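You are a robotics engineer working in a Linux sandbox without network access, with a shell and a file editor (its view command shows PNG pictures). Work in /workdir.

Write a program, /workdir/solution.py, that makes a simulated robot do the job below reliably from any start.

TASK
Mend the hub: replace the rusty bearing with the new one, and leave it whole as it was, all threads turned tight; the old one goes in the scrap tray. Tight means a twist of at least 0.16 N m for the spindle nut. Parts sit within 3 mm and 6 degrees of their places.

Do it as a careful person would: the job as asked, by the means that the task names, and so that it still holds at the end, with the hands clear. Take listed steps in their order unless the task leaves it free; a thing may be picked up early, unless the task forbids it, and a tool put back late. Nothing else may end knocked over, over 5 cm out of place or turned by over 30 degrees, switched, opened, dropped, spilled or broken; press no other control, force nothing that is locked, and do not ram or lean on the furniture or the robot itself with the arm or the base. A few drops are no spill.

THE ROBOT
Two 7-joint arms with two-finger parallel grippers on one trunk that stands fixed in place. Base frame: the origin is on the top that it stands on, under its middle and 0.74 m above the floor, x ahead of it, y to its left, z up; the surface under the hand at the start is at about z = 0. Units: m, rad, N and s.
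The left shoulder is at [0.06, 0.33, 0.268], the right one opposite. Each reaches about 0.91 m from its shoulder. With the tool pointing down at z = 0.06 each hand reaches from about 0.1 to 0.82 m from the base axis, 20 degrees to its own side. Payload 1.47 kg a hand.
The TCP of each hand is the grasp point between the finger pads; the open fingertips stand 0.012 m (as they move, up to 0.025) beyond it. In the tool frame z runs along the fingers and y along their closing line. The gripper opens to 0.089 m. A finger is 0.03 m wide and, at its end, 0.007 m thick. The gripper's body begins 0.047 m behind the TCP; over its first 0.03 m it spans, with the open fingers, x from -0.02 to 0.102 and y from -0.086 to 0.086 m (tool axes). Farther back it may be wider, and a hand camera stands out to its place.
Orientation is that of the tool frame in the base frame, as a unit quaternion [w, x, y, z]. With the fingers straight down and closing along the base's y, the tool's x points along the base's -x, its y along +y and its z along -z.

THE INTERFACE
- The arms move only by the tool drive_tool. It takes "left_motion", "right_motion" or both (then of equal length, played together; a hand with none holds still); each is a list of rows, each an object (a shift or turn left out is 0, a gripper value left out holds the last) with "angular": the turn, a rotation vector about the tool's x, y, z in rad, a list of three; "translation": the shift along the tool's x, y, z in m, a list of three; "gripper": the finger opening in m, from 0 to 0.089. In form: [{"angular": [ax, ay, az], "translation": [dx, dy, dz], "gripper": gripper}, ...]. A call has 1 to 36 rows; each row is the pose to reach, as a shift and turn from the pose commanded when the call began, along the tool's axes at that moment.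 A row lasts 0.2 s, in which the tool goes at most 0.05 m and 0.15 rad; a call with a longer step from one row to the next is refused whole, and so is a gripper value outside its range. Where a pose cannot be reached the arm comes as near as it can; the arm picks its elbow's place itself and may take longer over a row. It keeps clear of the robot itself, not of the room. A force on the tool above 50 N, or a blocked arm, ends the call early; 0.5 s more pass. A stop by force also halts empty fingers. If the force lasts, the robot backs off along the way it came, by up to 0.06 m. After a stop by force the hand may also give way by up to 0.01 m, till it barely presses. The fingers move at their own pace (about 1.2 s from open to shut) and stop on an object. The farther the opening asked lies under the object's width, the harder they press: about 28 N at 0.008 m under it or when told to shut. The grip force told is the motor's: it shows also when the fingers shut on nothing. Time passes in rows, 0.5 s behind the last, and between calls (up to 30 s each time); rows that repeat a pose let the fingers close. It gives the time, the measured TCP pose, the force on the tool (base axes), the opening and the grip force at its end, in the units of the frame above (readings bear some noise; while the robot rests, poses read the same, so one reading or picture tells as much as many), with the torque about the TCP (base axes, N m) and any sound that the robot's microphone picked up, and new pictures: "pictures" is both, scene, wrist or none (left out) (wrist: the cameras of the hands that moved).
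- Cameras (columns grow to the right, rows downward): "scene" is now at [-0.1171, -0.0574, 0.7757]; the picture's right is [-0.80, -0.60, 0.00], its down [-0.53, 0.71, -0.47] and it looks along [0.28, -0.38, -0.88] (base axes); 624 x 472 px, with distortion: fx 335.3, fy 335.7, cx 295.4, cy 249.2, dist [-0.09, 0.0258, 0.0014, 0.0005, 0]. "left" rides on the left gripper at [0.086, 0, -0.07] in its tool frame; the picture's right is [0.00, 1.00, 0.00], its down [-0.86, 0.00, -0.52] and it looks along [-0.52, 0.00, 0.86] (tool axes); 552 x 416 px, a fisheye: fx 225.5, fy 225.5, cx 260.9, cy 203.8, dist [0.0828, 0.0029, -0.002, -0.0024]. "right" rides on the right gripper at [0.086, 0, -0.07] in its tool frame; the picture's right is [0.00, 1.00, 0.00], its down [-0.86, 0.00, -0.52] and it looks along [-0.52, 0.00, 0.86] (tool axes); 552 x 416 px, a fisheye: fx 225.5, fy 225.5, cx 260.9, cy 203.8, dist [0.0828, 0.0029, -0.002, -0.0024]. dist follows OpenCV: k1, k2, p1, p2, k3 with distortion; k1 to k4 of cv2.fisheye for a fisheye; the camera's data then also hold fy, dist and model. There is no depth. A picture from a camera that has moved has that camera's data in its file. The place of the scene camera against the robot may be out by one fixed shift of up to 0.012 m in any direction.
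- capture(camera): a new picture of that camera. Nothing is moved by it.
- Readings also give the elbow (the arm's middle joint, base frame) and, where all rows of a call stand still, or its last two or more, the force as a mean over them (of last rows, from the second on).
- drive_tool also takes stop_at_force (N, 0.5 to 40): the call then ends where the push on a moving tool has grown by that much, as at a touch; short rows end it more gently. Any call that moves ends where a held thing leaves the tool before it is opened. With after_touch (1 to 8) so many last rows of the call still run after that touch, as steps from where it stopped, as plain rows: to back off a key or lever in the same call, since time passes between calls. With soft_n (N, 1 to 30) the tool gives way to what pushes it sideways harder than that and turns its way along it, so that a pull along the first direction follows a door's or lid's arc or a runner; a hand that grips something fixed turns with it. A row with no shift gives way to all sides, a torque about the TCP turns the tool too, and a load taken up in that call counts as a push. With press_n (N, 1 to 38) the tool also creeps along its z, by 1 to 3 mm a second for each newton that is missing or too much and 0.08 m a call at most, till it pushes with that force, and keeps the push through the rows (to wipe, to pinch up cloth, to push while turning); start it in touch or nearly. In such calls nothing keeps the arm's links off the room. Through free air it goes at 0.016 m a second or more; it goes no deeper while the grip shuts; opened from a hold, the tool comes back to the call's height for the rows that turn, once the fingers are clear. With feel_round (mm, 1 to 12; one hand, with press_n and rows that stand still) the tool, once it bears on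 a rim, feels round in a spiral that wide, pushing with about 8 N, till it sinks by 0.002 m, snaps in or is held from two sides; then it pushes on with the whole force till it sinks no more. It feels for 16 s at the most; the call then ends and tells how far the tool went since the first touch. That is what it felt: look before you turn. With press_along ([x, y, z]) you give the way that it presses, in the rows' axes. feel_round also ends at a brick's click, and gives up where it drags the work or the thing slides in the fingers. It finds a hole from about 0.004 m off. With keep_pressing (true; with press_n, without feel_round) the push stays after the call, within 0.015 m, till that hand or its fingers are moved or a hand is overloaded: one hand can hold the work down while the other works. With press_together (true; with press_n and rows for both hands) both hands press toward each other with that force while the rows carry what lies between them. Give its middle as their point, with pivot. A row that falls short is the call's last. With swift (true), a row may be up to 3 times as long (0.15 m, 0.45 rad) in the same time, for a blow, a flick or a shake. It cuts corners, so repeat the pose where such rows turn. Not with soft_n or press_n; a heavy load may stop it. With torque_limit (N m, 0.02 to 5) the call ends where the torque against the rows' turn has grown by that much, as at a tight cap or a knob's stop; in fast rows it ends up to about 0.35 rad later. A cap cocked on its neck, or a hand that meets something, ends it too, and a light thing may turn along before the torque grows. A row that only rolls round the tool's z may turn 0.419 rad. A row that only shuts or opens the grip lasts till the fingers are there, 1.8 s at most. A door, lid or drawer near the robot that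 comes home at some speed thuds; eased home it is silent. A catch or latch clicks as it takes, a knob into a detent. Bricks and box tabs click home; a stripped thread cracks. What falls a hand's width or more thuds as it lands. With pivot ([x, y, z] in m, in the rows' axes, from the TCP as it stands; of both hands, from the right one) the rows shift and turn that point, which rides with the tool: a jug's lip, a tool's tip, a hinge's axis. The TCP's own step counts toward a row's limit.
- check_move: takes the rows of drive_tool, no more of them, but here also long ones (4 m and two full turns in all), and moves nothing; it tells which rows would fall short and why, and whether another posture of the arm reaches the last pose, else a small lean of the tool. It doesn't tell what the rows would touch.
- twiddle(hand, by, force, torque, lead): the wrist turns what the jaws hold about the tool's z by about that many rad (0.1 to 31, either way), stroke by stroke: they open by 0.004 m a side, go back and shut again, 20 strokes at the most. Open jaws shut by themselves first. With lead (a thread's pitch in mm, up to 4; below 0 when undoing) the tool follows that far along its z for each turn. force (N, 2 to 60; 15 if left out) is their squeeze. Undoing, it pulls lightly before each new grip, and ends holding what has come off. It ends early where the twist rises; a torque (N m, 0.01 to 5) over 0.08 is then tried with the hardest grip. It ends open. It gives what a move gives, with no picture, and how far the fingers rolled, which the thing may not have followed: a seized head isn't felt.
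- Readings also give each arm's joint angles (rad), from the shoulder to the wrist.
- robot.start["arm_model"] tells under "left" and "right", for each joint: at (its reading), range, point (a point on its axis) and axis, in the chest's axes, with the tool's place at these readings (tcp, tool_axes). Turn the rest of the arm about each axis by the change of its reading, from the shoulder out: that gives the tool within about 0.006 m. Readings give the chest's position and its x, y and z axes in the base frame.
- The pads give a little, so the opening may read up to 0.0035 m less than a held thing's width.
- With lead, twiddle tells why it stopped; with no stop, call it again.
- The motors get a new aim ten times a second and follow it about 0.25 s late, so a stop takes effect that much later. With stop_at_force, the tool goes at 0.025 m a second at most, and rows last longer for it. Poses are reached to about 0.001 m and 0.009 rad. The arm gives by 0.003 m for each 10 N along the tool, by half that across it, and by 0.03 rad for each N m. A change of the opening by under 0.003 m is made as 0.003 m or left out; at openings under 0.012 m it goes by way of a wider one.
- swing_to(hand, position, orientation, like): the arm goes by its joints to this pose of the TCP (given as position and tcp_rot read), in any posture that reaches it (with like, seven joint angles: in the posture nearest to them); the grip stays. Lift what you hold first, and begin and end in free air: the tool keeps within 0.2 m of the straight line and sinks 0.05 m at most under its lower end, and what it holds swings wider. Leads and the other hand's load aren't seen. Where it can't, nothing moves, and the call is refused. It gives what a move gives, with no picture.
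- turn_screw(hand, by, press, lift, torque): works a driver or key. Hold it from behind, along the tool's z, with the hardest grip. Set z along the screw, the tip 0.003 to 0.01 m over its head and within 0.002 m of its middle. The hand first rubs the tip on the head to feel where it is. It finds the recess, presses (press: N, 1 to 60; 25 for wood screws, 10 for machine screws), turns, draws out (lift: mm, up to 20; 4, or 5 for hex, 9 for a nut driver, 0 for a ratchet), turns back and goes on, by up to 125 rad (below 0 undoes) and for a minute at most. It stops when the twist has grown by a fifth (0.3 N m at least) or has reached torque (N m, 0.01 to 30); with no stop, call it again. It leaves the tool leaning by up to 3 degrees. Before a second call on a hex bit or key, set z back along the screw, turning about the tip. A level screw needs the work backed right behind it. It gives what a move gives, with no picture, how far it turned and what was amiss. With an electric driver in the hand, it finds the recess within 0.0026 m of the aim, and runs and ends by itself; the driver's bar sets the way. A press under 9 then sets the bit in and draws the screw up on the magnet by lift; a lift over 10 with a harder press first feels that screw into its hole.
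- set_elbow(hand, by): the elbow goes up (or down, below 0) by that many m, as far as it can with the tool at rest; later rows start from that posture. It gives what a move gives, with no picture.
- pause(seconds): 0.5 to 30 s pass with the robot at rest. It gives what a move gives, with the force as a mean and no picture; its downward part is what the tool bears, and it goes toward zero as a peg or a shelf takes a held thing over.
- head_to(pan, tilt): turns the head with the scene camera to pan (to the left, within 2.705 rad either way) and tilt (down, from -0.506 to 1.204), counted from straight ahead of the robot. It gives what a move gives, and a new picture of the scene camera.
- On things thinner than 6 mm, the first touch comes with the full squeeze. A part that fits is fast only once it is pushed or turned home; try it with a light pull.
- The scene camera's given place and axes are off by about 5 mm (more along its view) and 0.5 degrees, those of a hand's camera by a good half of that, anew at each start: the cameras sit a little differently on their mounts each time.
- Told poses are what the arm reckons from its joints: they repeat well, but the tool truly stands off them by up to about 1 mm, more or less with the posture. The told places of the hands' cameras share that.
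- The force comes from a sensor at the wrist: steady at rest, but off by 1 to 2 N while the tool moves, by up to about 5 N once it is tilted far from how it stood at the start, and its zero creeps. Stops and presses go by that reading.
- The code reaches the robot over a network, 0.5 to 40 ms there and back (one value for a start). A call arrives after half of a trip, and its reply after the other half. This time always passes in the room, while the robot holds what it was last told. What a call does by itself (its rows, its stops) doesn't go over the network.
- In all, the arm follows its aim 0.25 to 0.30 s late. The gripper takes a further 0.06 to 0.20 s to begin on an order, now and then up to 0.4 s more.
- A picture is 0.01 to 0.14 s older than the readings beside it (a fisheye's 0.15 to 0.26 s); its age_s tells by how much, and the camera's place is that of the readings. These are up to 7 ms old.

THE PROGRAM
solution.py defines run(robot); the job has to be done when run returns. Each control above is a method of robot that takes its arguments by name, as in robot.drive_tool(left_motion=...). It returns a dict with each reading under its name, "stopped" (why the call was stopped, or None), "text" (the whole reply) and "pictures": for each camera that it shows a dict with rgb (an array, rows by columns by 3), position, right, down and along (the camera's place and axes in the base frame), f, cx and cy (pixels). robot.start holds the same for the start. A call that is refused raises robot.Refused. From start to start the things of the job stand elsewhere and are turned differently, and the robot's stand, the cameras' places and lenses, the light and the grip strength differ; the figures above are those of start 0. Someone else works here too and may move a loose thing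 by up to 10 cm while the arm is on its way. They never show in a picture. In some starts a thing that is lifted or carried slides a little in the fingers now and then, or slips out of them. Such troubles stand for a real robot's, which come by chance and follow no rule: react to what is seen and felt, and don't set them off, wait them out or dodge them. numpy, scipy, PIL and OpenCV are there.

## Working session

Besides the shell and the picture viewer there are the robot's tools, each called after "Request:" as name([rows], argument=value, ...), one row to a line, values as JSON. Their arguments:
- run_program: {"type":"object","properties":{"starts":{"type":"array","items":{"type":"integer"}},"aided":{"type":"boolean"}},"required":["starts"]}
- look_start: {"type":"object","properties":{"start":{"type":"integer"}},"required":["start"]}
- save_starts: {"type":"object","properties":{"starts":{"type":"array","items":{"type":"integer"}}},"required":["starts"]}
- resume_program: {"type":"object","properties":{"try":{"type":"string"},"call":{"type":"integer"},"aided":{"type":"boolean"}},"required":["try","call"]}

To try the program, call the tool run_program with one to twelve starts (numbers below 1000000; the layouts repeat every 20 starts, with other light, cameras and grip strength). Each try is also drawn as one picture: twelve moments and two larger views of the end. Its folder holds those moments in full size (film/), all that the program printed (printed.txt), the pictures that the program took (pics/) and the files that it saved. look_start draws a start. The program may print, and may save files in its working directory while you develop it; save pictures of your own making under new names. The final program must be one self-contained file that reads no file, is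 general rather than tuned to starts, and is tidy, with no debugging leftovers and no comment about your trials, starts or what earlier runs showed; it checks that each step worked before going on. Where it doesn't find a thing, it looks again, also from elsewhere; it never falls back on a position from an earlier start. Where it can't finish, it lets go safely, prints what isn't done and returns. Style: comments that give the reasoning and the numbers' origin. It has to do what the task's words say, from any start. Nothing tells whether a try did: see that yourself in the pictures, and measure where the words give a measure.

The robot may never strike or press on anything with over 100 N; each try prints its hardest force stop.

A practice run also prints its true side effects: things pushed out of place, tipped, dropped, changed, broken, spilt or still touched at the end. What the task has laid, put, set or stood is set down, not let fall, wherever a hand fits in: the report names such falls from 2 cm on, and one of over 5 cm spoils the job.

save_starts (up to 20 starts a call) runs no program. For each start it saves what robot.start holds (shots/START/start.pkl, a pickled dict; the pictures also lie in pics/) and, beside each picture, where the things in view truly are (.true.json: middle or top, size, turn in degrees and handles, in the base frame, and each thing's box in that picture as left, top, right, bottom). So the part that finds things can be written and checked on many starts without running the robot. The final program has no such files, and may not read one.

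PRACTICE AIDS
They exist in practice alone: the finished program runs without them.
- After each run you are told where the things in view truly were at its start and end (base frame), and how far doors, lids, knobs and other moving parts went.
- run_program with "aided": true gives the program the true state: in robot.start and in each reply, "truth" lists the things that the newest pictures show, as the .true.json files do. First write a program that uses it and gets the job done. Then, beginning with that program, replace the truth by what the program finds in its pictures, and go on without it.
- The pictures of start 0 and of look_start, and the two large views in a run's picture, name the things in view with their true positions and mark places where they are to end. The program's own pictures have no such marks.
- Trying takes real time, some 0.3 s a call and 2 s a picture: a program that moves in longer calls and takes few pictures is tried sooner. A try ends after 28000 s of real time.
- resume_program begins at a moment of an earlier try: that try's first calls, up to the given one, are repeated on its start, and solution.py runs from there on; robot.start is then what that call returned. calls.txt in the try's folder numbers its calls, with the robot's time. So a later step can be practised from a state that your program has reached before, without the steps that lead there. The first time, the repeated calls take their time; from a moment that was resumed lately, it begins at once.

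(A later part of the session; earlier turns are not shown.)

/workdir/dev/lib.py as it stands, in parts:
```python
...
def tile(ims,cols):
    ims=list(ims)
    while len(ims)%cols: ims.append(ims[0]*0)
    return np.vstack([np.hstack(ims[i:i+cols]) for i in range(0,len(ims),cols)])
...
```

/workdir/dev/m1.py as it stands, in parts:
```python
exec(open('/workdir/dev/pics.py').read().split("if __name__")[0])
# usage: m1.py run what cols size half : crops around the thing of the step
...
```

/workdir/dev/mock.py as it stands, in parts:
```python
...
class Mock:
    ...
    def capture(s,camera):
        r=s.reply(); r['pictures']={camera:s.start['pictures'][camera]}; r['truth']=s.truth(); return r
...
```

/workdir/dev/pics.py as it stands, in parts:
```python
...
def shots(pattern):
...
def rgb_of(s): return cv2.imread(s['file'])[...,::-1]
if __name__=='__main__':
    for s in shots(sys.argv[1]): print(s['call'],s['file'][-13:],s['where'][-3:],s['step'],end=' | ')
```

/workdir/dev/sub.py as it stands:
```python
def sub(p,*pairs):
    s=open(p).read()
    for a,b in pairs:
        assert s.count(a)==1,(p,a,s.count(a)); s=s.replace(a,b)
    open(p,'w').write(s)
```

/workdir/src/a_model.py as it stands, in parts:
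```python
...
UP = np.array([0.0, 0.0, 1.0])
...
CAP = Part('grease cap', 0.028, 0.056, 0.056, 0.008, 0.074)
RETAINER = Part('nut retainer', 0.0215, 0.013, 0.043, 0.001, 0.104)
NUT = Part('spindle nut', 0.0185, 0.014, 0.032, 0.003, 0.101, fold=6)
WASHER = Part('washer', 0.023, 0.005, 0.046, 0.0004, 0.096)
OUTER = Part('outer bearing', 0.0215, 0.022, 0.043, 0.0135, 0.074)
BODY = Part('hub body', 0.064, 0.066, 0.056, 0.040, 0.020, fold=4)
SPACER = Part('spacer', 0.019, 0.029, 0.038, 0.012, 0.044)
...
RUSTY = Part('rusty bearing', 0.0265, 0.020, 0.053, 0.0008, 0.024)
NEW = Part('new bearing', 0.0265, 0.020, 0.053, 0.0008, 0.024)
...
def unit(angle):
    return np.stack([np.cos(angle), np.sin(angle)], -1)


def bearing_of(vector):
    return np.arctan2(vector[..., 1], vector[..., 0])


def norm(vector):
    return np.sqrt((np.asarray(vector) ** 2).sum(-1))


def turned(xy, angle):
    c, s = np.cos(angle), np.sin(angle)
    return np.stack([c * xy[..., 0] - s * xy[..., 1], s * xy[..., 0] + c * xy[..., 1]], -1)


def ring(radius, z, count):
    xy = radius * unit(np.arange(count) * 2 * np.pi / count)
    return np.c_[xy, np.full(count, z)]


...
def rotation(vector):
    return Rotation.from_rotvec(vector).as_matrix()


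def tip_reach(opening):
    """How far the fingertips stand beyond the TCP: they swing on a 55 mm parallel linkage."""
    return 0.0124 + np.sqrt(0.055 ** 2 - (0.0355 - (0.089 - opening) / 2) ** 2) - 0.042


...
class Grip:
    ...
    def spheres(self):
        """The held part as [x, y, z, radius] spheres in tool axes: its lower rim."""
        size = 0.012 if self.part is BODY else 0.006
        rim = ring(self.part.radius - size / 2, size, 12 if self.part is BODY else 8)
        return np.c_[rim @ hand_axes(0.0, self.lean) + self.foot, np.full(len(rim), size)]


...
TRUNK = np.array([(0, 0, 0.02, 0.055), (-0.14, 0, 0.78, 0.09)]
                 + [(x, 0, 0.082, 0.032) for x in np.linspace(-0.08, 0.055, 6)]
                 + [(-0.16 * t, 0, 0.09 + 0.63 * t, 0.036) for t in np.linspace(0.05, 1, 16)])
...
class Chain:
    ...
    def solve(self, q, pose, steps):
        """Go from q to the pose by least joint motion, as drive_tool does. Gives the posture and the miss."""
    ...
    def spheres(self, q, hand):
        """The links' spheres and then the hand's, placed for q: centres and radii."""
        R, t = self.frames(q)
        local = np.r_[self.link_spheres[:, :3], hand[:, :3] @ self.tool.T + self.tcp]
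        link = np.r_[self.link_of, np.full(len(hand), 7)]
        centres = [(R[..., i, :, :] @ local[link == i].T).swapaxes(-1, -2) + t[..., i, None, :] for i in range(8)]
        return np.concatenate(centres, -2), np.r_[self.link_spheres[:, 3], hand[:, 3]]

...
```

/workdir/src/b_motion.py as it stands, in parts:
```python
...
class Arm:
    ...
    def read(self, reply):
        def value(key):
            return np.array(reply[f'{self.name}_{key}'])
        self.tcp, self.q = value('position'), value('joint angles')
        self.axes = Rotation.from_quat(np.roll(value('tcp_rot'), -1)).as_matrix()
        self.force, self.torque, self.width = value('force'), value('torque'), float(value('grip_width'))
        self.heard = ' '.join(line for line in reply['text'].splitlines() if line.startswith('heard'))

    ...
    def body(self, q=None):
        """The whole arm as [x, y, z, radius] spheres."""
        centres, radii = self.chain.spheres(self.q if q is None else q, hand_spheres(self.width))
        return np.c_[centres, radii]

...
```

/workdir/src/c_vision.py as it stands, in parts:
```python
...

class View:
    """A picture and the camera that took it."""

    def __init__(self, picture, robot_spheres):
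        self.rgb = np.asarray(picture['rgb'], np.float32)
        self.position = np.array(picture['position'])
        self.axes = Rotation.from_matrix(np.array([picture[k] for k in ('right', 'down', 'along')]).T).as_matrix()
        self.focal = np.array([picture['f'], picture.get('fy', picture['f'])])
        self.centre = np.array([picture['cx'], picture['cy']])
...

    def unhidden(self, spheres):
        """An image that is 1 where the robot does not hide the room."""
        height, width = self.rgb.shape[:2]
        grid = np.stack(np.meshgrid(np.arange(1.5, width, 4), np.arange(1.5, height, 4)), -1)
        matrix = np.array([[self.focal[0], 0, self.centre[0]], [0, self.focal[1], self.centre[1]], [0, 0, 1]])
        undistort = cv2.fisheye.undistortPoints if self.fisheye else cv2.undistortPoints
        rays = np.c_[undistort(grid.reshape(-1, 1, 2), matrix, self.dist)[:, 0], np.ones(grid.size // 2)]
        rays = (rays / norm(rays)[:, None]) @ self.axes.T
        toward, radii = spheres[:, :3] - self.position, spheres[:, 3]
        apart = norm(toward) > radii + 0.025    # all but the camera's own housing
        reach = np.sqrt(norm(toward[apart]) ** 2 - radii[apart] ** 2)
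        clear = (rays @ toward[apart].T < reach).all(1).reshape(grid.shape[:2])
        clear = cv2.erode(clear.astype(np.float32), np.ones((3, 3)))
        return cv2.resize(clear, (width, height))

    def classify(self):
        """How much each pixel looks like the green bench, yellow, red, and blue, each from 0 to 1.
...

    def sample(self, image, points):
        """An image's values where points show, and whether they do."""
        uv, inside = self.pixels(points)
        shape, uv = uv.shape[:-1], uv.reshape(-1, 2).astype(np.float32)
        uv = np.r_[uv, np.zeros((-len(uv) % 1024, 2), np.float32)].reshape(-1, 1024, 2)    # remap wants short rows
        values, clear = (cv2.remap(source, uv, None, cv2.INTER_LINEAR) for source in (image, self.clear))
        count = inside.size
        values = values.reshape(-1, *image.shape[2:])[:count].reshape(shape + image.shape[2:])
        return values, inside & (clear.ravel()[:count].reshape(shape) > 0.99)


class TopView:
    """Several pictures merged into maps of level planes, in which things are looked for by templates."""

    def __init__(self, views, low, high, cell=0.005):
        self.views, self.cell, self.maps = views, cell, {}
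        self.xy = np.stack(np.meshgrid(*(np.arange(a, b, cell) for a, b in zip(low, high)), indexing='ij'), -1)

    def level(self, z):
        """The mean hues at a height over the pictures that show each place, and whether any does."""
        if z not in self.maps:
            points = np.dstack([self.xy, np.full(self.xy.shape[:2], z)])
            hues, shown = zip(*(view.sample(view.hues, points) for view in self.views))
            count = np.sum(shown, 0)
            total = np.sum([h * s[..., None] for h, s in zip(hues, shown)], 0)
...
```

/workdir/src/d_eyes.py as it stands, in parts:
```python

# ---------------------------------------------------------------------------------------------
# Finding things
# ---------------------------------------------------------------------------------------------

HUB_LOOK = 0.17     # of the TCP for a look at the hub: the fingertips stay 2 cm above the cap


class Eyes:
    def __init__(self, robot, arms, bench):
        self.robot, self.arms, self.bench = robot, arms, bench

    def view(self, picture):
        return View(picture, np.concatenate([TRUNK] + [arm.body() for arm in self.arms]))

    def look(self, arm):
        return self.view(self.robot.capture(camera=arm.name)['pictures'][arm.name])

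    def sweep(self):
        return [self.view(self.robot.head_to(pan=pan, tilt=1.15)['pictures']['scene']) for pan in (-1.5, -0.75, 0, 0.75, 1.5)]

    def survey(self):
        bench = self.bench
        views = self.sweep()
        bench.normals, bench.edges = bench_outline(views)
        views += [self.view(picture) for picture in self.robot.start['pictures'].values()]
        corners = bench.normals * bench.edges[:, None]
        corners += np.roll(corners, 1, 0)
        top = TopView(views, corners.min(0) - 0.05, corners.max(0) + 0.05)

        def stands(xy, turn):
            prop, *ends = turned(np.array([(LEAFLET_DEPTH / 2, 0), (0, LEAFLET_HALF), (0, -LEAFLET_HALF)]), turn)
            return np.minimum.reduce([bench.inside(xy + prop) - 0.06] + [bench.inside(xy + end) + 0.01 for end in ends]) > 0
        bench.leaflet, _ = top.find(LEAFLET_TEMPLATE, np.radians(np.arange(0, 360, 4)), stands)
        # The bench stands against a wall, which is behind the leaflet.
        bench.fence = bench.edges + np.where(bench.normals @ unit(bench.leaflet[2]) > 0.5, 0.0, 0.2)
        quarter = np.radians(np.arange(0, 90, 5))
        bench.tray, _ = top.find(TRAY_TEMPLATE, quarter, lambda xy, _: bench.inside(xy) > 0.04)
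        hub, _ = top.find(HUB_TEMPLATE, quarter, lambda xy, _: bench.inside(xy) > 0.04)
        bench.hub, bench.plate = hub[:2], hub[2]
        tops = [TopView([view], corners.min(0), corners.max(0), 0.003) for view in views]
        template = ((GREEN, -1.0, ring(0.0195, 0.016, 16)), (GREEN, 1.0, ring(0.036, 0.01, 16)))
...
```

View /workdir/pics/m.png

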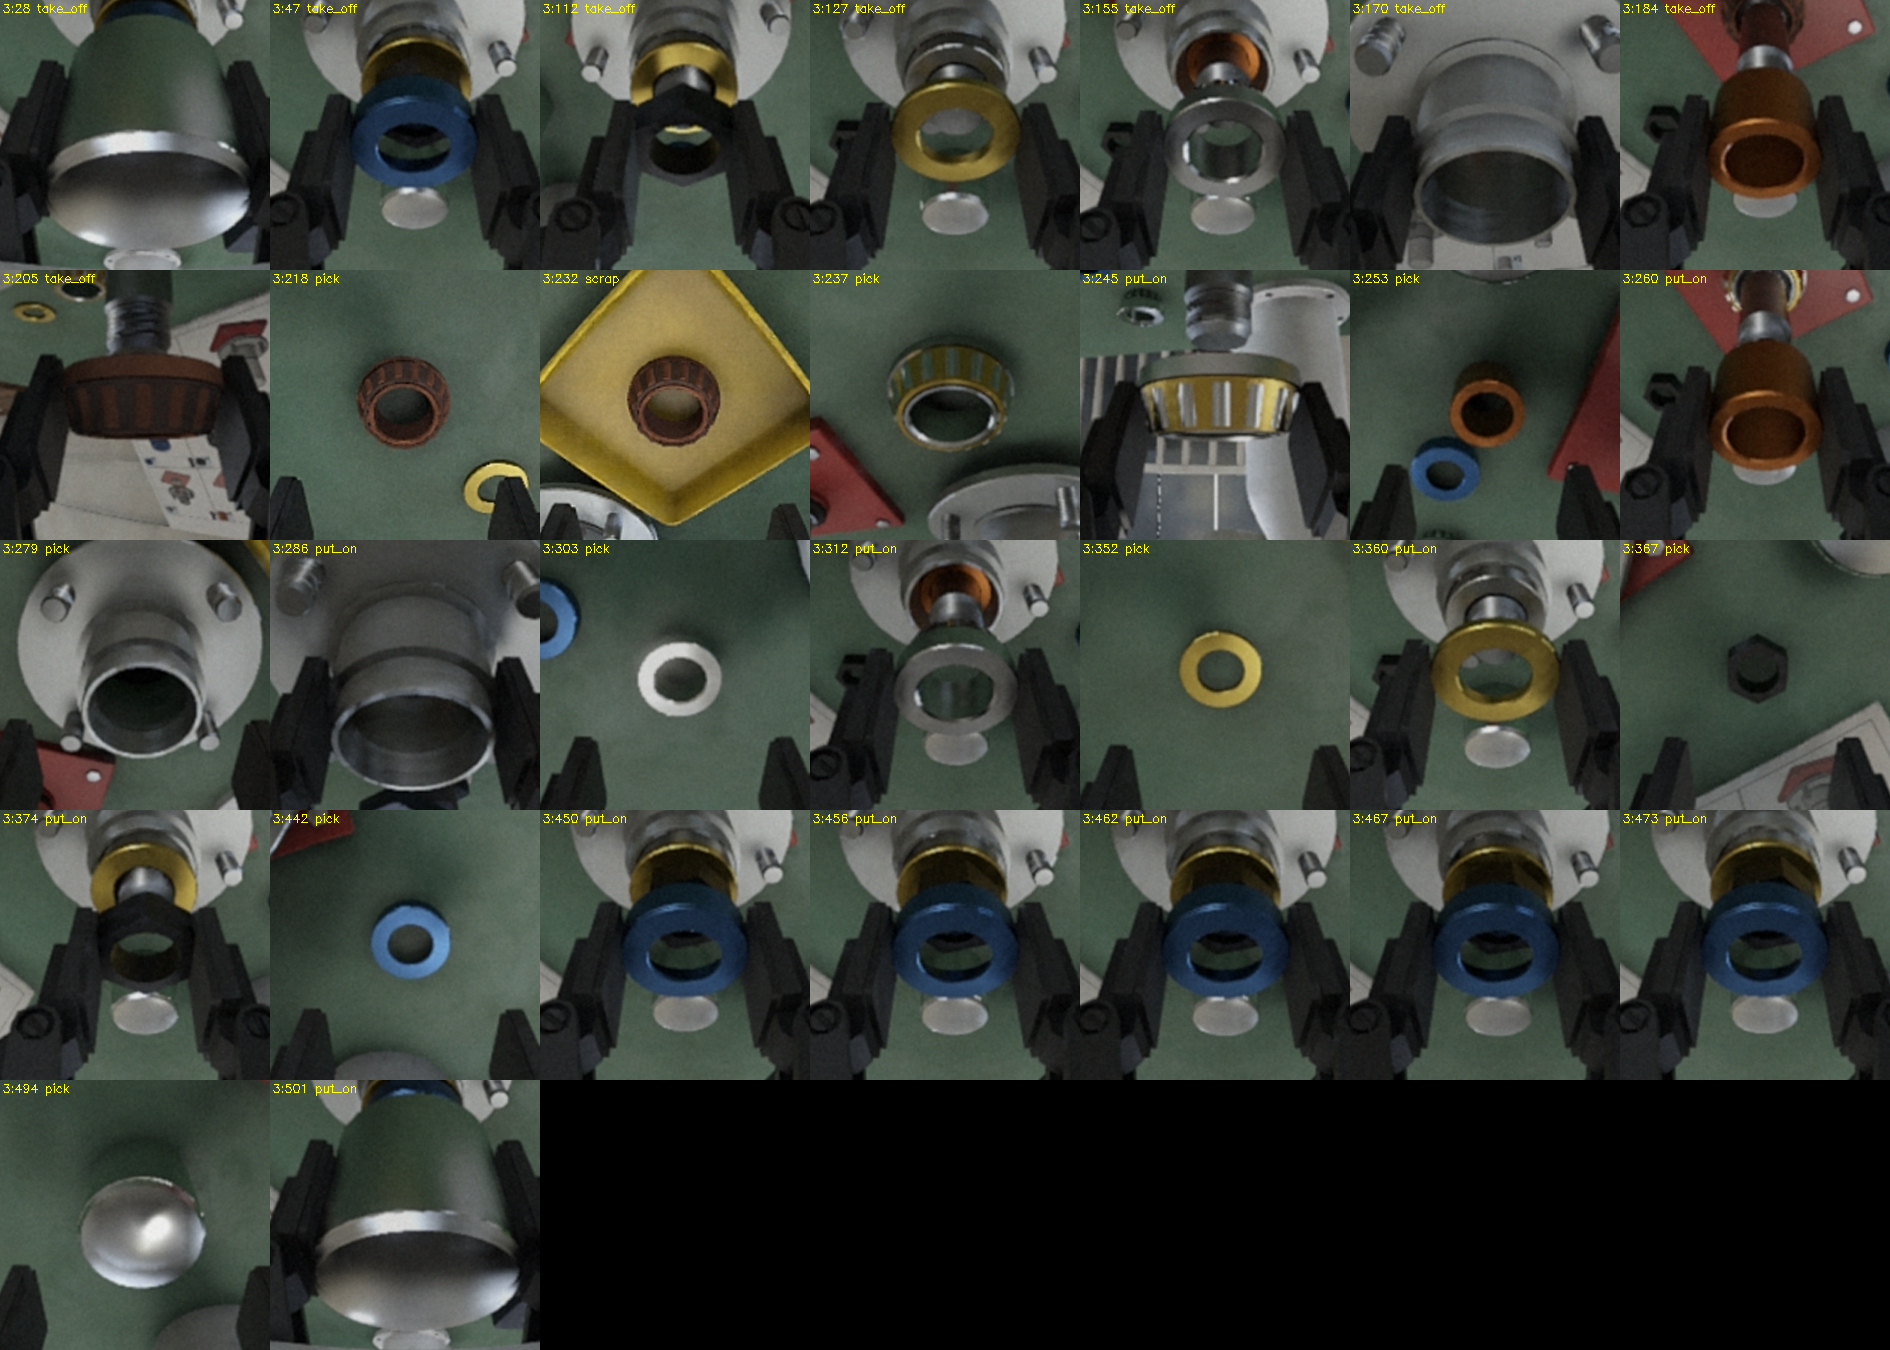

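```bash
cd /workdir; python3 - <<'EOF'
exec(open('/workdir/dev/sub.py').read())
s=open('src/c_vision.py').read()
a=s.index('class View:'); b=s.index('    def unhidden')
s=s[:a]+'''class Camera:
    """A camera as told, and its 'mount': the shift and turn by which it truly stands off that, in its own axes."""

    def __init__(self, picture, mount):
        self.told = np.array(picture['position'])
        self.axes = Rotation.from_matrix(np.array([picture[k] for k in ('right', 'down', 'along')]).T).as_matrix()
        self.focal = np.array([picture['f'], picture.get('fy', picture['f'])])
        self.centre = np.array([picture['cx'], picture['cy']])
        self.dist, self.fisheye = np.array(picture['dist']), picture.get('model') == 'fisheye'
        self.mount, self.position = mount, self.told + self.axes @ mount[:3]

    def pixels(self, points, mount=None):
        """Where points show, and whether the lens takes them in."""
        mount = self.mount if mount is None else mount
        x, y, z = np.moveaxis(((points - self.told) @ self.axes - mount[:3]) @ rotation(mount[3:]), -1, 0)
        k, off = self.dist, np.hypot(x, y) + 1e-9
        angle = np.arctan2(off, z)
        if self.fisheye:
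            scale = angle * np.polyval([*k[::-1], 1], angle ** 2) / off
            u, v = x * scale, y * scale
        else:
            a, b = x / np.maximum(z, 1e-3), y / np.maximum(z, 1e-3)
            square = np.minimum(a * a + b * b, 4)
            scale = np.polyval([k[4], k[1], k[0], 1], square)
            u = a * scale + 2 * k[2] * a * b + k[3] * (square + 2 * a * a)
            v = b * scale + 2 * k[3] * a * b + k[2] * (square + 2 * b * b)
        return np.stack([u, v], -1) * self.focal + self.centre, angle < (1.05 if self.fisheye else 0.95)


def values_at(image, uv):
    """An image's values at any array of pixel places; zero outside."""
    count, rows = uv.size // 2, uv.reshape(-1, 2).astype(np.float32)
    rows = np.r_[rows, np.zeros((1024 - count % 1024, 2), np.float32)].reshape(-1, 1024, 2)     # remap wants short rows
    values = cv2.remap(image, rows, None, cv2.INTER_LINEAR)
    return values.reshape(-1, *image.shape[2:])[:count].reshape(uv.shape[:-1] + image.shape[2:])


class View:
    """A picture, its camera, and the robot as it stood: as spheres and, for a hand's camera, that hand."""

    def __init__(self, picture, robot_spheres, mount=np.zeros(6), hand=None):
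        self.rgb = np.asarray(picture['rgb'], np.float32)
        self.camera, self.hand = Camera(picture, mount), hand
        self.clear = self.unhidden(robot_spheres)
        self.hues = self.classify()
        # Products of the colour gradients, relative to the brightness around: their strength in any direction follows.
        smooth = cv2.GaussianBlur(self.rgb, (0, 0), 0.7)
        level = cv2.GaussianBlur(self.rgb.mean(2), (0, 0), 4)[..., None] + 25
        du, dv = (cv2.Scharr(smooth, -1, *order) / (32 * level) for order in ((1, 0), (0, 1)))
        self.tensor = np.dstack([(du * du).mean(2), 2 * (du * dv).mean(2), (dv * dv).mean(2)])

'''+s[b:]
a=s.index('    def sample(self'); b=s.index('class TopView')
s=s[:a]+'''    def sample(self, image, points):
        """An image's values where points show, and whether they do."""
        uv, inside = self.camera.pixels(points)
        return values_at(image, uv), inside & (values_at(self.clear, uv) > 0.99)

    def edge(self, uv, normals):
        """The contrast across lines with these normals, and that along them."""
        uu, uv_, vv = np.moveaxis(values_at(self.tensor, uv), -1, 0)
        across = uu * normals[..., 0] ** 2 + uv_ * normals[..., 0] * normals[..., 1] + vv * normals[..., 1] ** 2
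        return np.sqrt(np.maximum(across, 0)), np.sqrt(np.maximum(uu + vv - across, 0))

    def shows(self, points):
        """Whether points are in the picture and not behind the robot. The camera's own fingers are taken as slabs."""
        uv, inside = self.camera.pixels(points)
        inside &= (uv > 3).all(-1) & (uv < np.array(self.rgb.shape[1::-1]) - 4).all(-1)
        if self.hand is None:
            return inside & (values_at(self.clear, uv) > 0.99)
        tcp, axes, opening = self.hand
        x, y, z = np.moveaxis((np.linspace(self.camera.position, points, 40)[:-1] - tcp) @ axes, -1, 0)
        outward, back = np.abs(y) - opening / 2, tip_reach(opening) - z
        return inside & ~((np.abs(x) < 0.018) & (back > -0.002) & (outward > 0) & (outward < 0.012 + 0.5 * back)).any(0)


'''+s[b:]
s=s.replace("""        matrix = np.array([[self.focal[0], 0, self.centre[0]], [0, self.focal[1], self.centre[1]], [0, 0, 1]])
        undistort = cv2.fisheye.undistortPoints if self.fisheye else cv2.undistortPoints
        rays = np.c_[undistort(grid.reshape(-1, 1, 2), matrix, self.dist)[:, 0], np.ones(grid.size // 2)]
        rays = (rays / norm(rays)[:, None]) @ self.axes.T
        toward, radii = spheres[:, :3] - self.position, spheres[:, 3]
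""","""        camera = self.camera
        matrix = np.r_[np.c_[np.diag(camera.focal), camera.centre], [[0, 0, 1]]]
        undistort = cv2.fisheye.undistortPoints if camera.fisheye else cv2.undistortPoints
        rays = np.c_[undistort(grid.reshape(-1, 1, 2), matrix, camera.dist)[:, 0], np.ones(grid.size // 2)]
        rays = (rays / norm(rays)[:, None]) @ camera.axes.T
        toward, radii = spheres[:, :3] - camera.position, spheres[:, 3]
""")
open('src/c_vision.py','w').write(s)
open('src/c_vision_shapes.py','w').write('''

# ---------------------------------------------------------------------------------------------
# Fitting the outlines of turned parts to a picture
# ---------------------------------------------------------------------------------------------

# Half cross-sections as (radius, height) in mm, up the outside and down the bore. Each corner shows as a circle.
BEARING_SECTION = ((26.5, 0), (26.5, 3.5), (19, 20), (16.2, 20), (16.2, 0))
SECTIONS = {
    CAP: ((28, 0), (28, 53), (26, 56), (0, 56), (0, 53), (25.5, 53), (25.5, 0)),
    RETAINER: ((21.5, 0), (21.5, 13), (12, 13), (12, 11), (19, 11), (19, 0)),
    NUT: ((16, 0), (16, 14), (11.5, 14), (11.5, 0)),
    WASHER: ((23, 0), (23, 5), (12.8, 5), (12.8, 0)),
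    OUTER: ((17, 0), (21.5, 14), (21.5, 22), (12.8, 22), (12.8, 0)),
    BODY: ((28, 0), (28, 13), (64, 13), (64, 19), (28, 19), (28, 54), (25, 54), (25, 66), (22, 66), (22, 0)),
    SPACER: ((19, 0), (19, 29), (13, 29), (13, 0)),
    RUSTY: BEARING_SECTION,
    NEW: BEARING_SECTION,
}
SPINDLE_SECTION = ((16, 24), (16, 44), (12.5, 44), (12.5, 95), (11, 97), (11, 110), (9.5, 112.5), (0, 112.5), (0, 24))
STUD_CIRCLE, STUD_RADIUS, STUD_TOP = 0.050, 0.0055, 0.044
FAINT = 0.03        # the contrast per pixel at which an edge counts half; the cameras' grain gives a third of it
SPACING = 0.002     # of the points along an outline: two or three pixels


def circle(radius, z):
    """Points and tangents."""
    points = ring(radius, z, int(2 * np.pi * radius / SPACING))
    return points, np.cross(UP, points) / radius


def segment(start, end):
    count = max(1, int(norm(end - start) / SPACING))
    return start + (np.arange(count)[:, None] + 0.5) / count * (end - start), np.tile((end - start) / norm(end - start), (count, 1))


class Shape:
    """One part with its foot at the origin, or the spindle with parts fitted on it."""

    def __init__(self, parts, spindle=False):
        self.sections = {p: np.array(SECTIONS[p]) / 1000 + (0, p.seat * spindle) for p in parts}
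        if spindle:
            self.sections[None] = np.array(SPINDLE_SECTION) / 1000
        # A map of the solid in cells of 0.25 mm, with a margin; thinned so that it does not hide its own edges.
        solid = np.zeros((600, 600), np.uint8)
        for section in self.sections.values():
            for side in 1, -1:
                cv2.fillPoly(solid, [np.rint(section * (4000 * side, 4000) + (300, 20)).astype(np.int32)], 1)
        self.solid = cv2.erode(solid, np.ones((5, 5)))[:, 300:] > 0

    def curves(self, part, eye, spin):
        section = self.sections[part]
        for (r, z), (next_r, next_z) in zip(section, np.roll(section, -1, 0)):
            if part is NUT and r > 0.015:
                corners = turned(ring(r / np.cos(np.pi / 6), z, 6)[:, :2], spin)
                yield from (segment(np.r_[a, z], np.r_[b, z]) for a, b in zip(corners, np.roll(corners, 1, 0)))
                continue
            if r > 0.005:
                yield circle(r, z)
            # An outer wall also shows where the line of sight grazes it.
            if next_z > z + 0.004 and abs(cosine := (r + (next_r - r) * (eye[2] - z) / (next_z - z)) / (norm(eye[:2]) + 1e-9)) < 1:
                for way in unit(bearing_of(eye) + np.arccos(cosine) * np.array([1, -1])):
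                    yield segment(np.r_[r * way, z], np.r_[next_r * way, next_z])
        if part is BODY and spin is not None:
            points, tangents = circle(STUD_RADIUS, section[0, 1] + STUD_TOP)
            yield from ((points + [*xy, 0], tangents) for xy in STUD_CIRCLE * unit(spin + np.pi / 4 + np.arange(4) * np.pi / 2))

    def outline(self, eye, spins, only=None):
        """The points and tangents of the edges that are seen from an eye."""
        curves = [c for part in only or self.sections for c in self.curves(part, eye, spins.get(part, 0.0 if part is NUT else None))]
        points, tangents = (np.concatenate(column) for column in zip(*curves))
        rays = points + np.multiply.outer(np.arange(0.001, 0.11, 0.0015), (eye - points) / norm(eye - points)[:, None])
        r, z = np.minimum(norm(rays[..., :2]) * 4000, 299), np.clip(rays[..., 2] * 4000 + 20, 0, 599)
        seen = ~self.solid[np.rint(z).astype(int), np.rint(r).astype(int)].any(0)
        return points[seen], tangents[seen]


class Fit:
    """A shape's outline laid over a picture, with its foot and axes at some place."""

    def __init__(self, view, shape, foot, axes=np.eye(3), spins=None, only=None):
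        self.view, self.shape, self.spins, self.only = view, shape, spins or {}, only
        self.place(np.array(foot, float), axes)

    def place(self, foot, axes):
        self.foot, self.axes, camera = foot, axes, self.view.camera
        points, tangents = (v @ axes.T for v in self.shape.outline((camera.position - foot) @ axes, self.spins, self.only))
        shown = self.view.shows(foot + points)
        self.points, self.shown = points[shown], shown.mean() if len(shown) else 0.0
        along = camera.pixels(foot + self.points + 1e-4 * tangents[shown])[0] - camera.pixels(foot + self.points)[0]
        self.normals = turned(along / (norm(along)[:, None] + 1e-9), np.pi / 2)

    def scores(self, shifts):
        """How well the outline lies on edges of the picture, from 0 to 1, after each of some shifts."""
        across, along = self.view.edge(self.view.camera.pixels(self.foot + shifts[:, None] + self.points)[0], self.normals)
        return (np.maximum(across - along, 0) / (across + FAINT)).sum(-1) / max(len(self.points), 40)

    @property
    def score(self):
        return self.scores(np.zeros((1, 3)))[0]

    def search(self, shifts):
        self.place(self.foot + shifts[self.scores(shifts).argmax()], self.axes)
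        return self

    def sighting(self, reach=2.0):
        """Where the picture's edges are next to the outline's points, as a Sighting."""
        steps = np.linspace(-reach, reach, int(8 * reach) + 1)
        uv = self.view.camera.pixels(self.foot + self.points)[0]
        across, along = self.view.edge(uv + steps[:, None, None] * self.normals, self.normals)
        peak, each = (across * np.exp(-0.5 * (steps[:, None] / reach) ** 2)).argmax(0), np.arange(len(uv))
        # The peak's middle is the mean of the steps next to it, weighted by how far they stand out.
        height = np.maximum(across - 0.75 * across[peak, each], 0) * (np.abs(steps[:, None] - steps[peak]) < 1.1)
        offsets = steps @ height / (height.sum(0) + 1e-9)
        weights = np.maximum(across - along, 0)[peak, each] / (across[peak, each] + FAINT) * (np.abs(steps[peak]) < reach - 0.1)
        return Sighting(self.view.camera, self.points, uv + offsets[:, None] * self.normals, self.normals, weights)

    def refine(self, modes):
        """Move the outline onto the edges. Each mode is a likely shift and turn, as six numbers."""
        modes, foot, axes, amounts = np.array(modes, float), self.foot, self.axes, np.zeros(len(modes))
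        for reach in 2.5, 2.0, 1.5:
            seen, before = self.sighting(reach), amounts @ modes

            def misses(amounts):
                change = amounts @ modes
                return seen.misses(foot + change[:3], rotation(change[3:]) @ rotation(-before[3:]))
            amounts = settle(misses, amounts, seen.weights)
            change = amounts @ modes
            self.place(foot + change[:3], rotation(change[3:]) @ axes)
        return self


@dataclass(frozen=True)
class Sighting:
    camera: Camera
    points: np.ndarray      # of an outline, from the shape's foot
    uv: np.ndarray          # where their edges were found
    normals: np.ndarray
    weights: np.ndarray

    def misses(self, foot, turn=np.eye(3), mount=None):
        return ((self.camera.pixels(foot + self.points @ turn.T, mount)[0] - self.uv) * self.normals).sum(-1)


def settle(misses, amounts, weights):
    """Least squares for misses in pixels, with stray edges played down, and amounts likely to be about one.
    Neighbouring points err alike, so each counts as uncertain by two pixels."""
    for scatter in 1.5, 0.8, 0.5, 0.5:
        now = misses(amounts)
        slopes = np.stack([misses(amounts + 0.01 * step) - now for step in np.eye(len(amounts))], 1) / 0.01
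        weighted = slopes.T * weights / (1 + (now / scatter) ** 2) / 2.0 ** 2
        amounts = amounts - np.linalg.solve(weighted @ slopes + np.eye(len(amounts)), weighted @ now + amounts)
    return amounts


def disc(radius, step):
    """Level shifts that fill a disc."""
    span = np.arange(-int(radius / step), int(radius / step) + 1) * step
    shifts = np.stack(np.meshgrid(span, span, [0.0]), -1).reshape(-1, 3)
    return shifts[norm(shifts) <= radius]
''')
sub('src/d_eyes.py',("""    def view(self, picture):
        return View(picture, np.concatenate([TRUNK] + [arm.body() for arm in self.arms]))

    def look(self, arm):
        return self.view(self.robot.capture(camera=arm.name)['pictures'][arm.name])
""","""    def view(self, picture, *mount_and_hand):
        return View(picture, np.concatenate([TRUNK] + [arm.body() for arm in self.arms]), *mount_and_hand)

    def look(self, arm):
        picture = self.robot.capture(camera=arm.name)['pictures'][arm.name]
        return self.view(picture, self.mounts[arm.name], (arm.tcp, arm.axes, arm.width))
"""),("        self.robot, self.arms, self.bench = robot, arms, bench\n","        self.robot, self.arms, self.bench = robot, arms, bench\n        self.mounts = {arm.name: np.zeros(6) for arm in arms}\n"))
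sub('dev/pics.py',("if __name__","""def view_of(s,mount=np.zeros(6)): return View(dict(s['cam'],rgb=rgb_of(s)),np.array([[0,0,-5,0.01]]),mount,(s['tcp'],s['axes'],s['width']))
def fitted_of(s): return [BYNAME[k[1]] for k in s['state']['bench']['fitted']]
def crop(view,centre,size=300,half=100,fits=(),text=''):
    u=view.camera.pixels(np.array(centre))[0]; k=size/2/half
    M=np.array([[k,0,size/2-u[0]*k],[0,k,size/2-u[1]*k]]); im=cv2.warpAffine(np.clip(view.rgb[...,::-1]*1.25,0,255).astype('u1'),M,(size,size),flags=cv2.INTER_CUBIC)
    for f in fits:
        for p in view.camera.pixels(f.foot+f.points)[0]*k+M[:,2]:
            x,y=int(round(p[0])),int(round(p[1]))
            if 0<=x<size and 0<=y<size: im[y,x]=(255,0,255); im[y-1,x]=im[y,x-1]=(255,0,255)
    cv2.putText(im,text,(2,12),0,0.42,(0,255,255),1); return im
if __name__"""))
EOF
ls src; cat > dev/f1.py <<'EOF'
exec(open('/workdir/dev/pics.py').read().split("if __name__")[0])
ims=[]; XYZ=np.c_[np.eye(3)*0.004,np.zeros((3,3))]
for s in shots(sys.argv[1]):
    if not ('check_top' in s['where'] and 'take_off' in s['where']): continue
    v=view_of(s); b=s['state']['bench']; t=time.time()
    f=Fit(v,Shape(fitted_of(s),True),[*b['hub'],0],spins={BODY:b['plate'],NUT:b['plate']+np.pi/6}).search(disc(0.008,0.0008)).refine(XYZ)
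    print(s['call'],((f.foot-[*b['hub'],0])*1000).round(1),'%.2f'%f.score,len(f.points),'%.2fs'%(time.time()-t))
    ims.append(crop(v,[*b['hub'],0.07],460,85,[f]))
cv2.imwrite('/workdir/pics/m.png',tile(ims,4))
EOF
python3 dev/f1.py 028_start2
```

```text
a_model.py
b_motion.py
c_vision.py
c_vision_shapes.py
d_eyes.py
e_job.py
z_dev.py
19 [ 1.8 -2.7 -1. ] 0.58 630 0.09s
39 [ 2.7 -3.   2.9] 0.60 949 0.11s
56 [ 0.8 -3.9  2.9] 0.58 902 0.09s
127 [ 1.5 -2.9  1.4] 0.55 880 0.08s
143 [ 1.6 -4.   2.8] 0.52 884 0.08s
167 [ 0.8 -3.9  2.6] 0.57 861 0.07s
181 [ 1.7 -2.2  1.2] 0.56 402 0.04s
195 [ 2.9 -2.2 -0.6] 0.50 403 0.03s
```

View /workdir/pics/m.png

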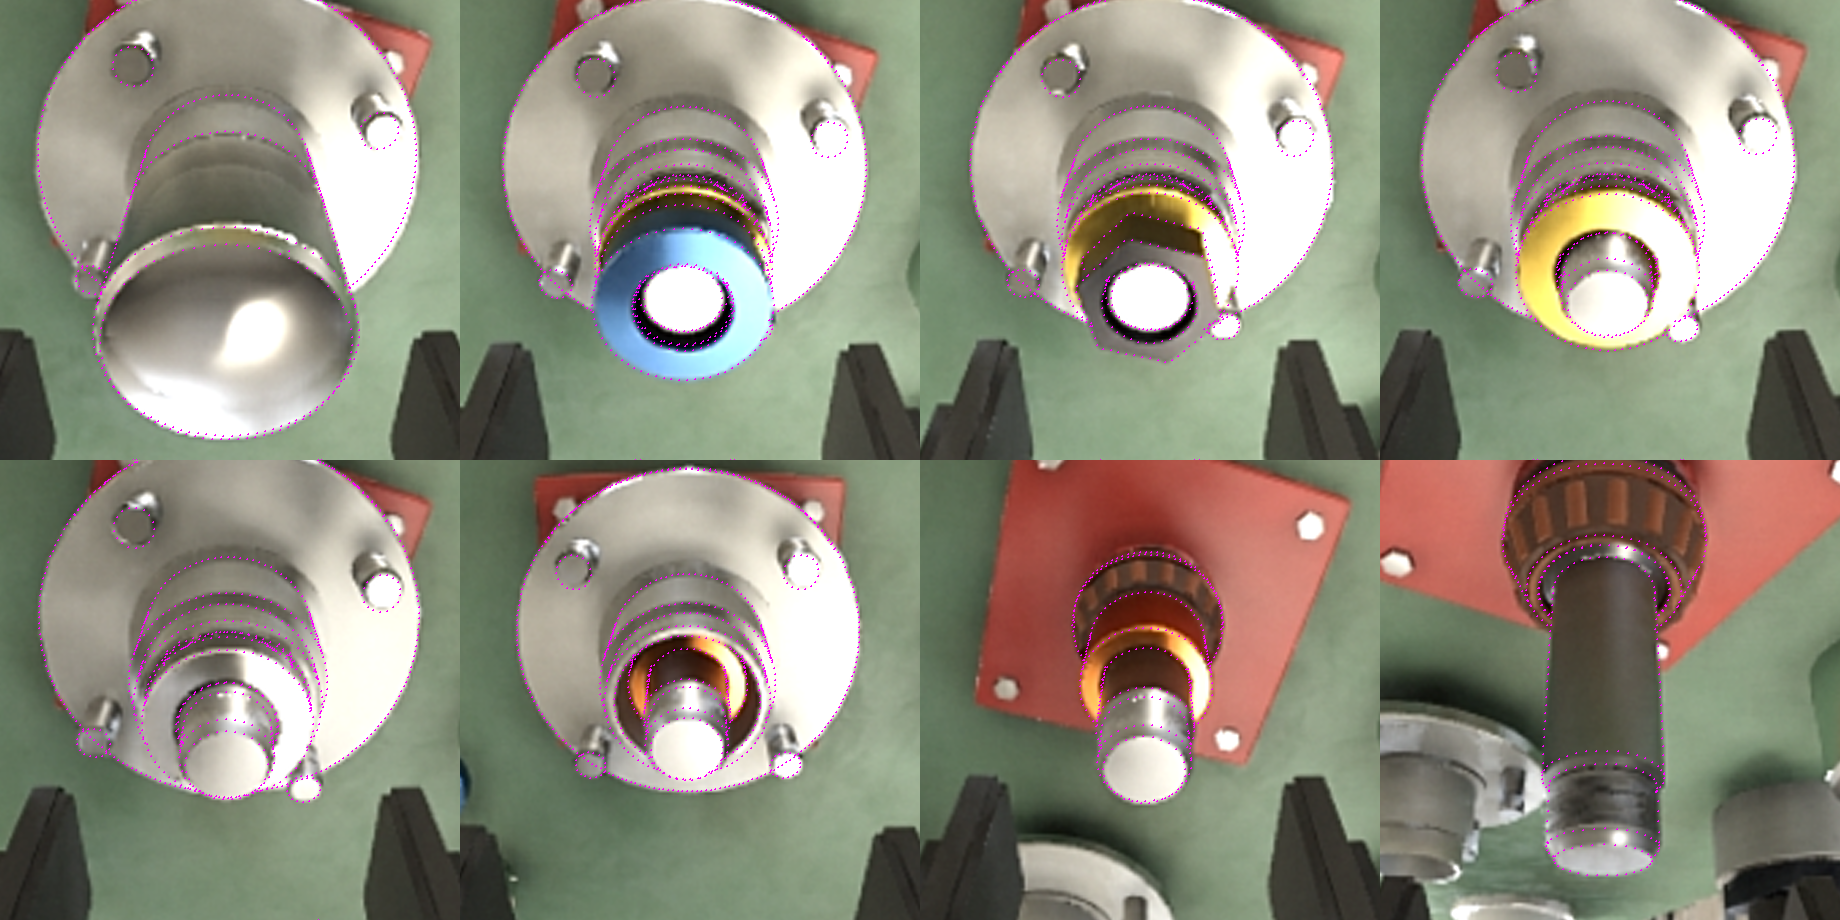

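```bash
cd /workdir && ls -la . src dev && wc -l src/*.py && cat build.sh
```

```text
.:
total 124
drwxr-xr-x  9 agent agent  4096 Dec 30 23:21 .
drwxr-xr-x 22 root  root   4096 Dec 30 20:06 ..
drwxr-xr-x  2 agent agent  4096 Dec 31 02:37 __pycache__
-rwxr-xr-x  1 agent agent   302 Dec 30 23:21 build.sh
drwxr-xr-x  2 agent agent  4096 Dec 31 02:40 dev
drwxr-xr-x  2 agent agent  4096 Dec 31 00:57 pics
drwxr-xr-x 65 agent agent  4096 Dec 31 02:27 runs
drwxr-xr-x 22 agent agent  4096 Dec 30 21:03 shots
-rw-r--r--  1 agent agent 80972 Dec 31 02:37 solution.py
drwxr-xr-x  2 agent agent  4096 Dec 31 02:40 src
drwxr-xr-x  3 agent agent  4096 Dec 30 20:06 start0
-rw-r--r--  1 agent agent   521 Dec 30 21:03 tab.py

dev:
total 256
drwxr-xr-x 2 agent agent 4096 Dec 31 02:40 .
drwxr-xr-x 9 agent agent 4096 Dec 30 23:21 ..
-rw-r--r-- 1 agent agent 3142 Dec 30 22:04 base.py
-rw-r--r-- 1 agent agent 1292 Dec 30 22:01 cam.py
-rw-r--r-- 1 agent agent  762 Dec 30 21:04 e1.py
-rw-r--r-- 1 agent agent 1800 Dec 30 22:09 e10.py
-rw-r--r-- 1 agent agent 1481 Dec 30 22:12 e11.py
-rw-r--r-- 1 agent agent  678 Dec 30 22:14 e12.py
-rw-r--r-- 1 agent agent 1990 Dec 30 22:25 e13.py
-rw-r--r-- 1 agent agent 2226 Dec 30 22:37 e14.py
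-rw-r--r-- 1 agent agent 1261 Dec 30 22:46 e15.py
-rw-r--r-- 1 agent agent 1843 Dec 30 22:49 e16.py
-rw-r--r-- 1 agent agent  874 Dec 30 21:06 e2.py
-rw-r--r-- 1 agent agent  929 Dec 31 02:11 e20.py
-rw-r--r-- 1 agent agent 1260 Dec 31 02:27 e21.py
-rw-r--r-- 1 agent agent 1555 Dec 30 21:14 e3.py
-rw-r--r-- 1 agent agent 1378 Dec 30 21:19 e4.py
-rw-r--r-- 1 agent agent 1367 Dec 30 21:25 e5.py
-rw-r--r-- 1 agent agent 1751 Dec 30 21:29 e6.py
-rw-r--r-- 1 agent agent 1126 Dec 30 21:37 e7.py
-rw-r--r-- 1 agent agent 1485 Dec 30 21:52 e8.py
-rw-r--r-- 1 agent agent 1947 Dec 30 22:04 e9.py
-rw-r--r-- 1 agent agent  629 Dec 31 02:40 f1.py
-rw-r--r-- 1 agent agent  601 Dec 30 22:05 fitik.py
-rw-r--r-- 1 agent agent  393 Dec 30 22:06 geo1.py
-rw-r--r-- 1 agent agent  842 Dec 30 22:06 geo2.py
-rw-r--r-- 1 agent agent 1511 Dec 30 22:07 geo3.py
-rw-r--r-- 1 agent agent 1338 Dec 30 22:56 geo4.py
-rw-r--r-- 1 agent agent  782 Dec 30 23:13 geo5.py
-rw-r--r-- 1 agent agent 1192 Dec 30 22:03 kin.py
-rw-r--r-- 1 agent agent 1598 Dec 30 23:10 lib.py
-rw-r--r-- 1 agent agent  537 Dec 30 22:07 links.py
-rw-r--r-- 1 agent agent 1748 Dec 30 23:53 log.py
-rw-r--r-- 1 agent agent 1026 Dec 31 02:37 m1.py
-rw-r--r-- 1 agent agent 7049 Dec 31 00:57 mock.py
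-rw-r--r-- 1 agent agent  364 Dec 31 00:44 mockall.sh
-rw-r--r-- 1 agent agent  814 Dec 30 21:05 mont.py
-rw-r--r-- 1 agent agent 1394 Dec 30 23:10 p1.py
-rw-r--r-- 1 agent agent  714 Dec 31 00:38 p2.py
-rw-r--r-- 1 agent agent  486 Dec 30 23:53 p3.py
-rw-r--r-- 1 agent agent 2026 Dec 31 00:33 p4.py
-rw-r--r-- 1 agent agent  876 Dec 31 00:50 p5.py
-rw-r--r-- 1 agent agent 2188 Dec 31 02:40 pics.py
-rw-r--r-- 1 agent agent 1182 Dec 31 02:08 ref.py
-rw-r--r-- 1 agent agent 1311 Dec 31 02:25 ref2.py
-rw-r--r-- 1 agent agent  877 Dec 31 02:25 ref3.py
-rw-r--r-- 1 agent agent 1419 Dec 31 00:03 resume.py
-rw-r--r-- 1 agent agent 1060 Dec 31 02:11 slip.py
-rw-r--r-- 1 agent agent  151 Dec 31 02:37 sub.py
-rw-r--r-- 1 agent agent 1267 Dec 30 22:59 t1.py
-rw-r--r-- 1 agent agent 1256 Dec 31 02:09 t2.py
-rw-r--r-- 1 agent agent  651 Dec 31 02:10 t3.py
-rw-r--r-- 1 agent agent 3362 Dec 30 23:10 tables.pkl
-rw-r--r-- 1 agent agent  225 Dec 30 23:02 truthworld.py
-rw-r--r-- 1 agent agent  721 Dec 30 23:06 v1.py
-rw-r--r-- 1 agent agent  942 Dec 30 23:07 v2.py
-rw-r--r-- 1 agent agent 1081 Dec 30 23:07 v3.py
-rw-r--r-- 1 agent agent 1815 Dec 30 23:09 v4.py
-rw-r--r-- 1 agent agent 1065 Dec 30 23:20 v5.py
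-rw-r--r-- 1 agent agent 1055 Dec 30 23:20 v6.py
-rw-r--r-- 1 agent agent 1481 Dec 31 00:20 x1.py
-rw-r--r-- 1 agent agent 1134 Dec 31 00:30 x2.py
-rw-r--r-- 1 agent agent  555 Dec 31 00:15 xlib.py

src:
total 112
drwxr-xr-x 2 agent agent  4096 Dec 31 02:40 .
drwxr-xr-x 9 agent agent  4096 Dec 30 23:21 ..
-rw-r--r-- 1 agent agent 13714 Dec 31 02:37 a_model.py
-rw-r--r-- 1 agent agent 22661 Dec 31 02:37 b_motion.py
-rw-r--r-- 1 agent agent 11018 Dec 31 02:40 c_vision.py
-rw-r--r-- 1 agent agent  8688 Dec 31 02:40 c_vision_shapes.py
-rw-r--r-- 1 agent agent  3327 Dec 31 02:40 d_eyes.py
-rw-r--r-- 1 agent agent 26221 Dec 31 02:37 e_job.py
-rw-r--r-- 1 agent agent  6282 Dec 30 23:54 z_dev.py
  283 src/a_model.py
  395 src/b_motion.py
  195 src/c_vision.py
  160 src/c_vision_shapes.py
   68 src/d_eyes.py
  513 src/e_job.py
  177 src/z_dev.py
 1791 total
#!/bin/bash
# usage: build.sh final | stub | dev
cd /workdir
if [ "$1" = final ]; then cat src/[a-y]_*.py > solution.py
else ( cat src/[a-y]_*.py; echo; echo "STUB = $([ "$1" = stub ] && echo True || echo False)"; cat src/z_dev.py ) > solution.py; fi
python3 -m py_compile solution.py && echo built $1
```

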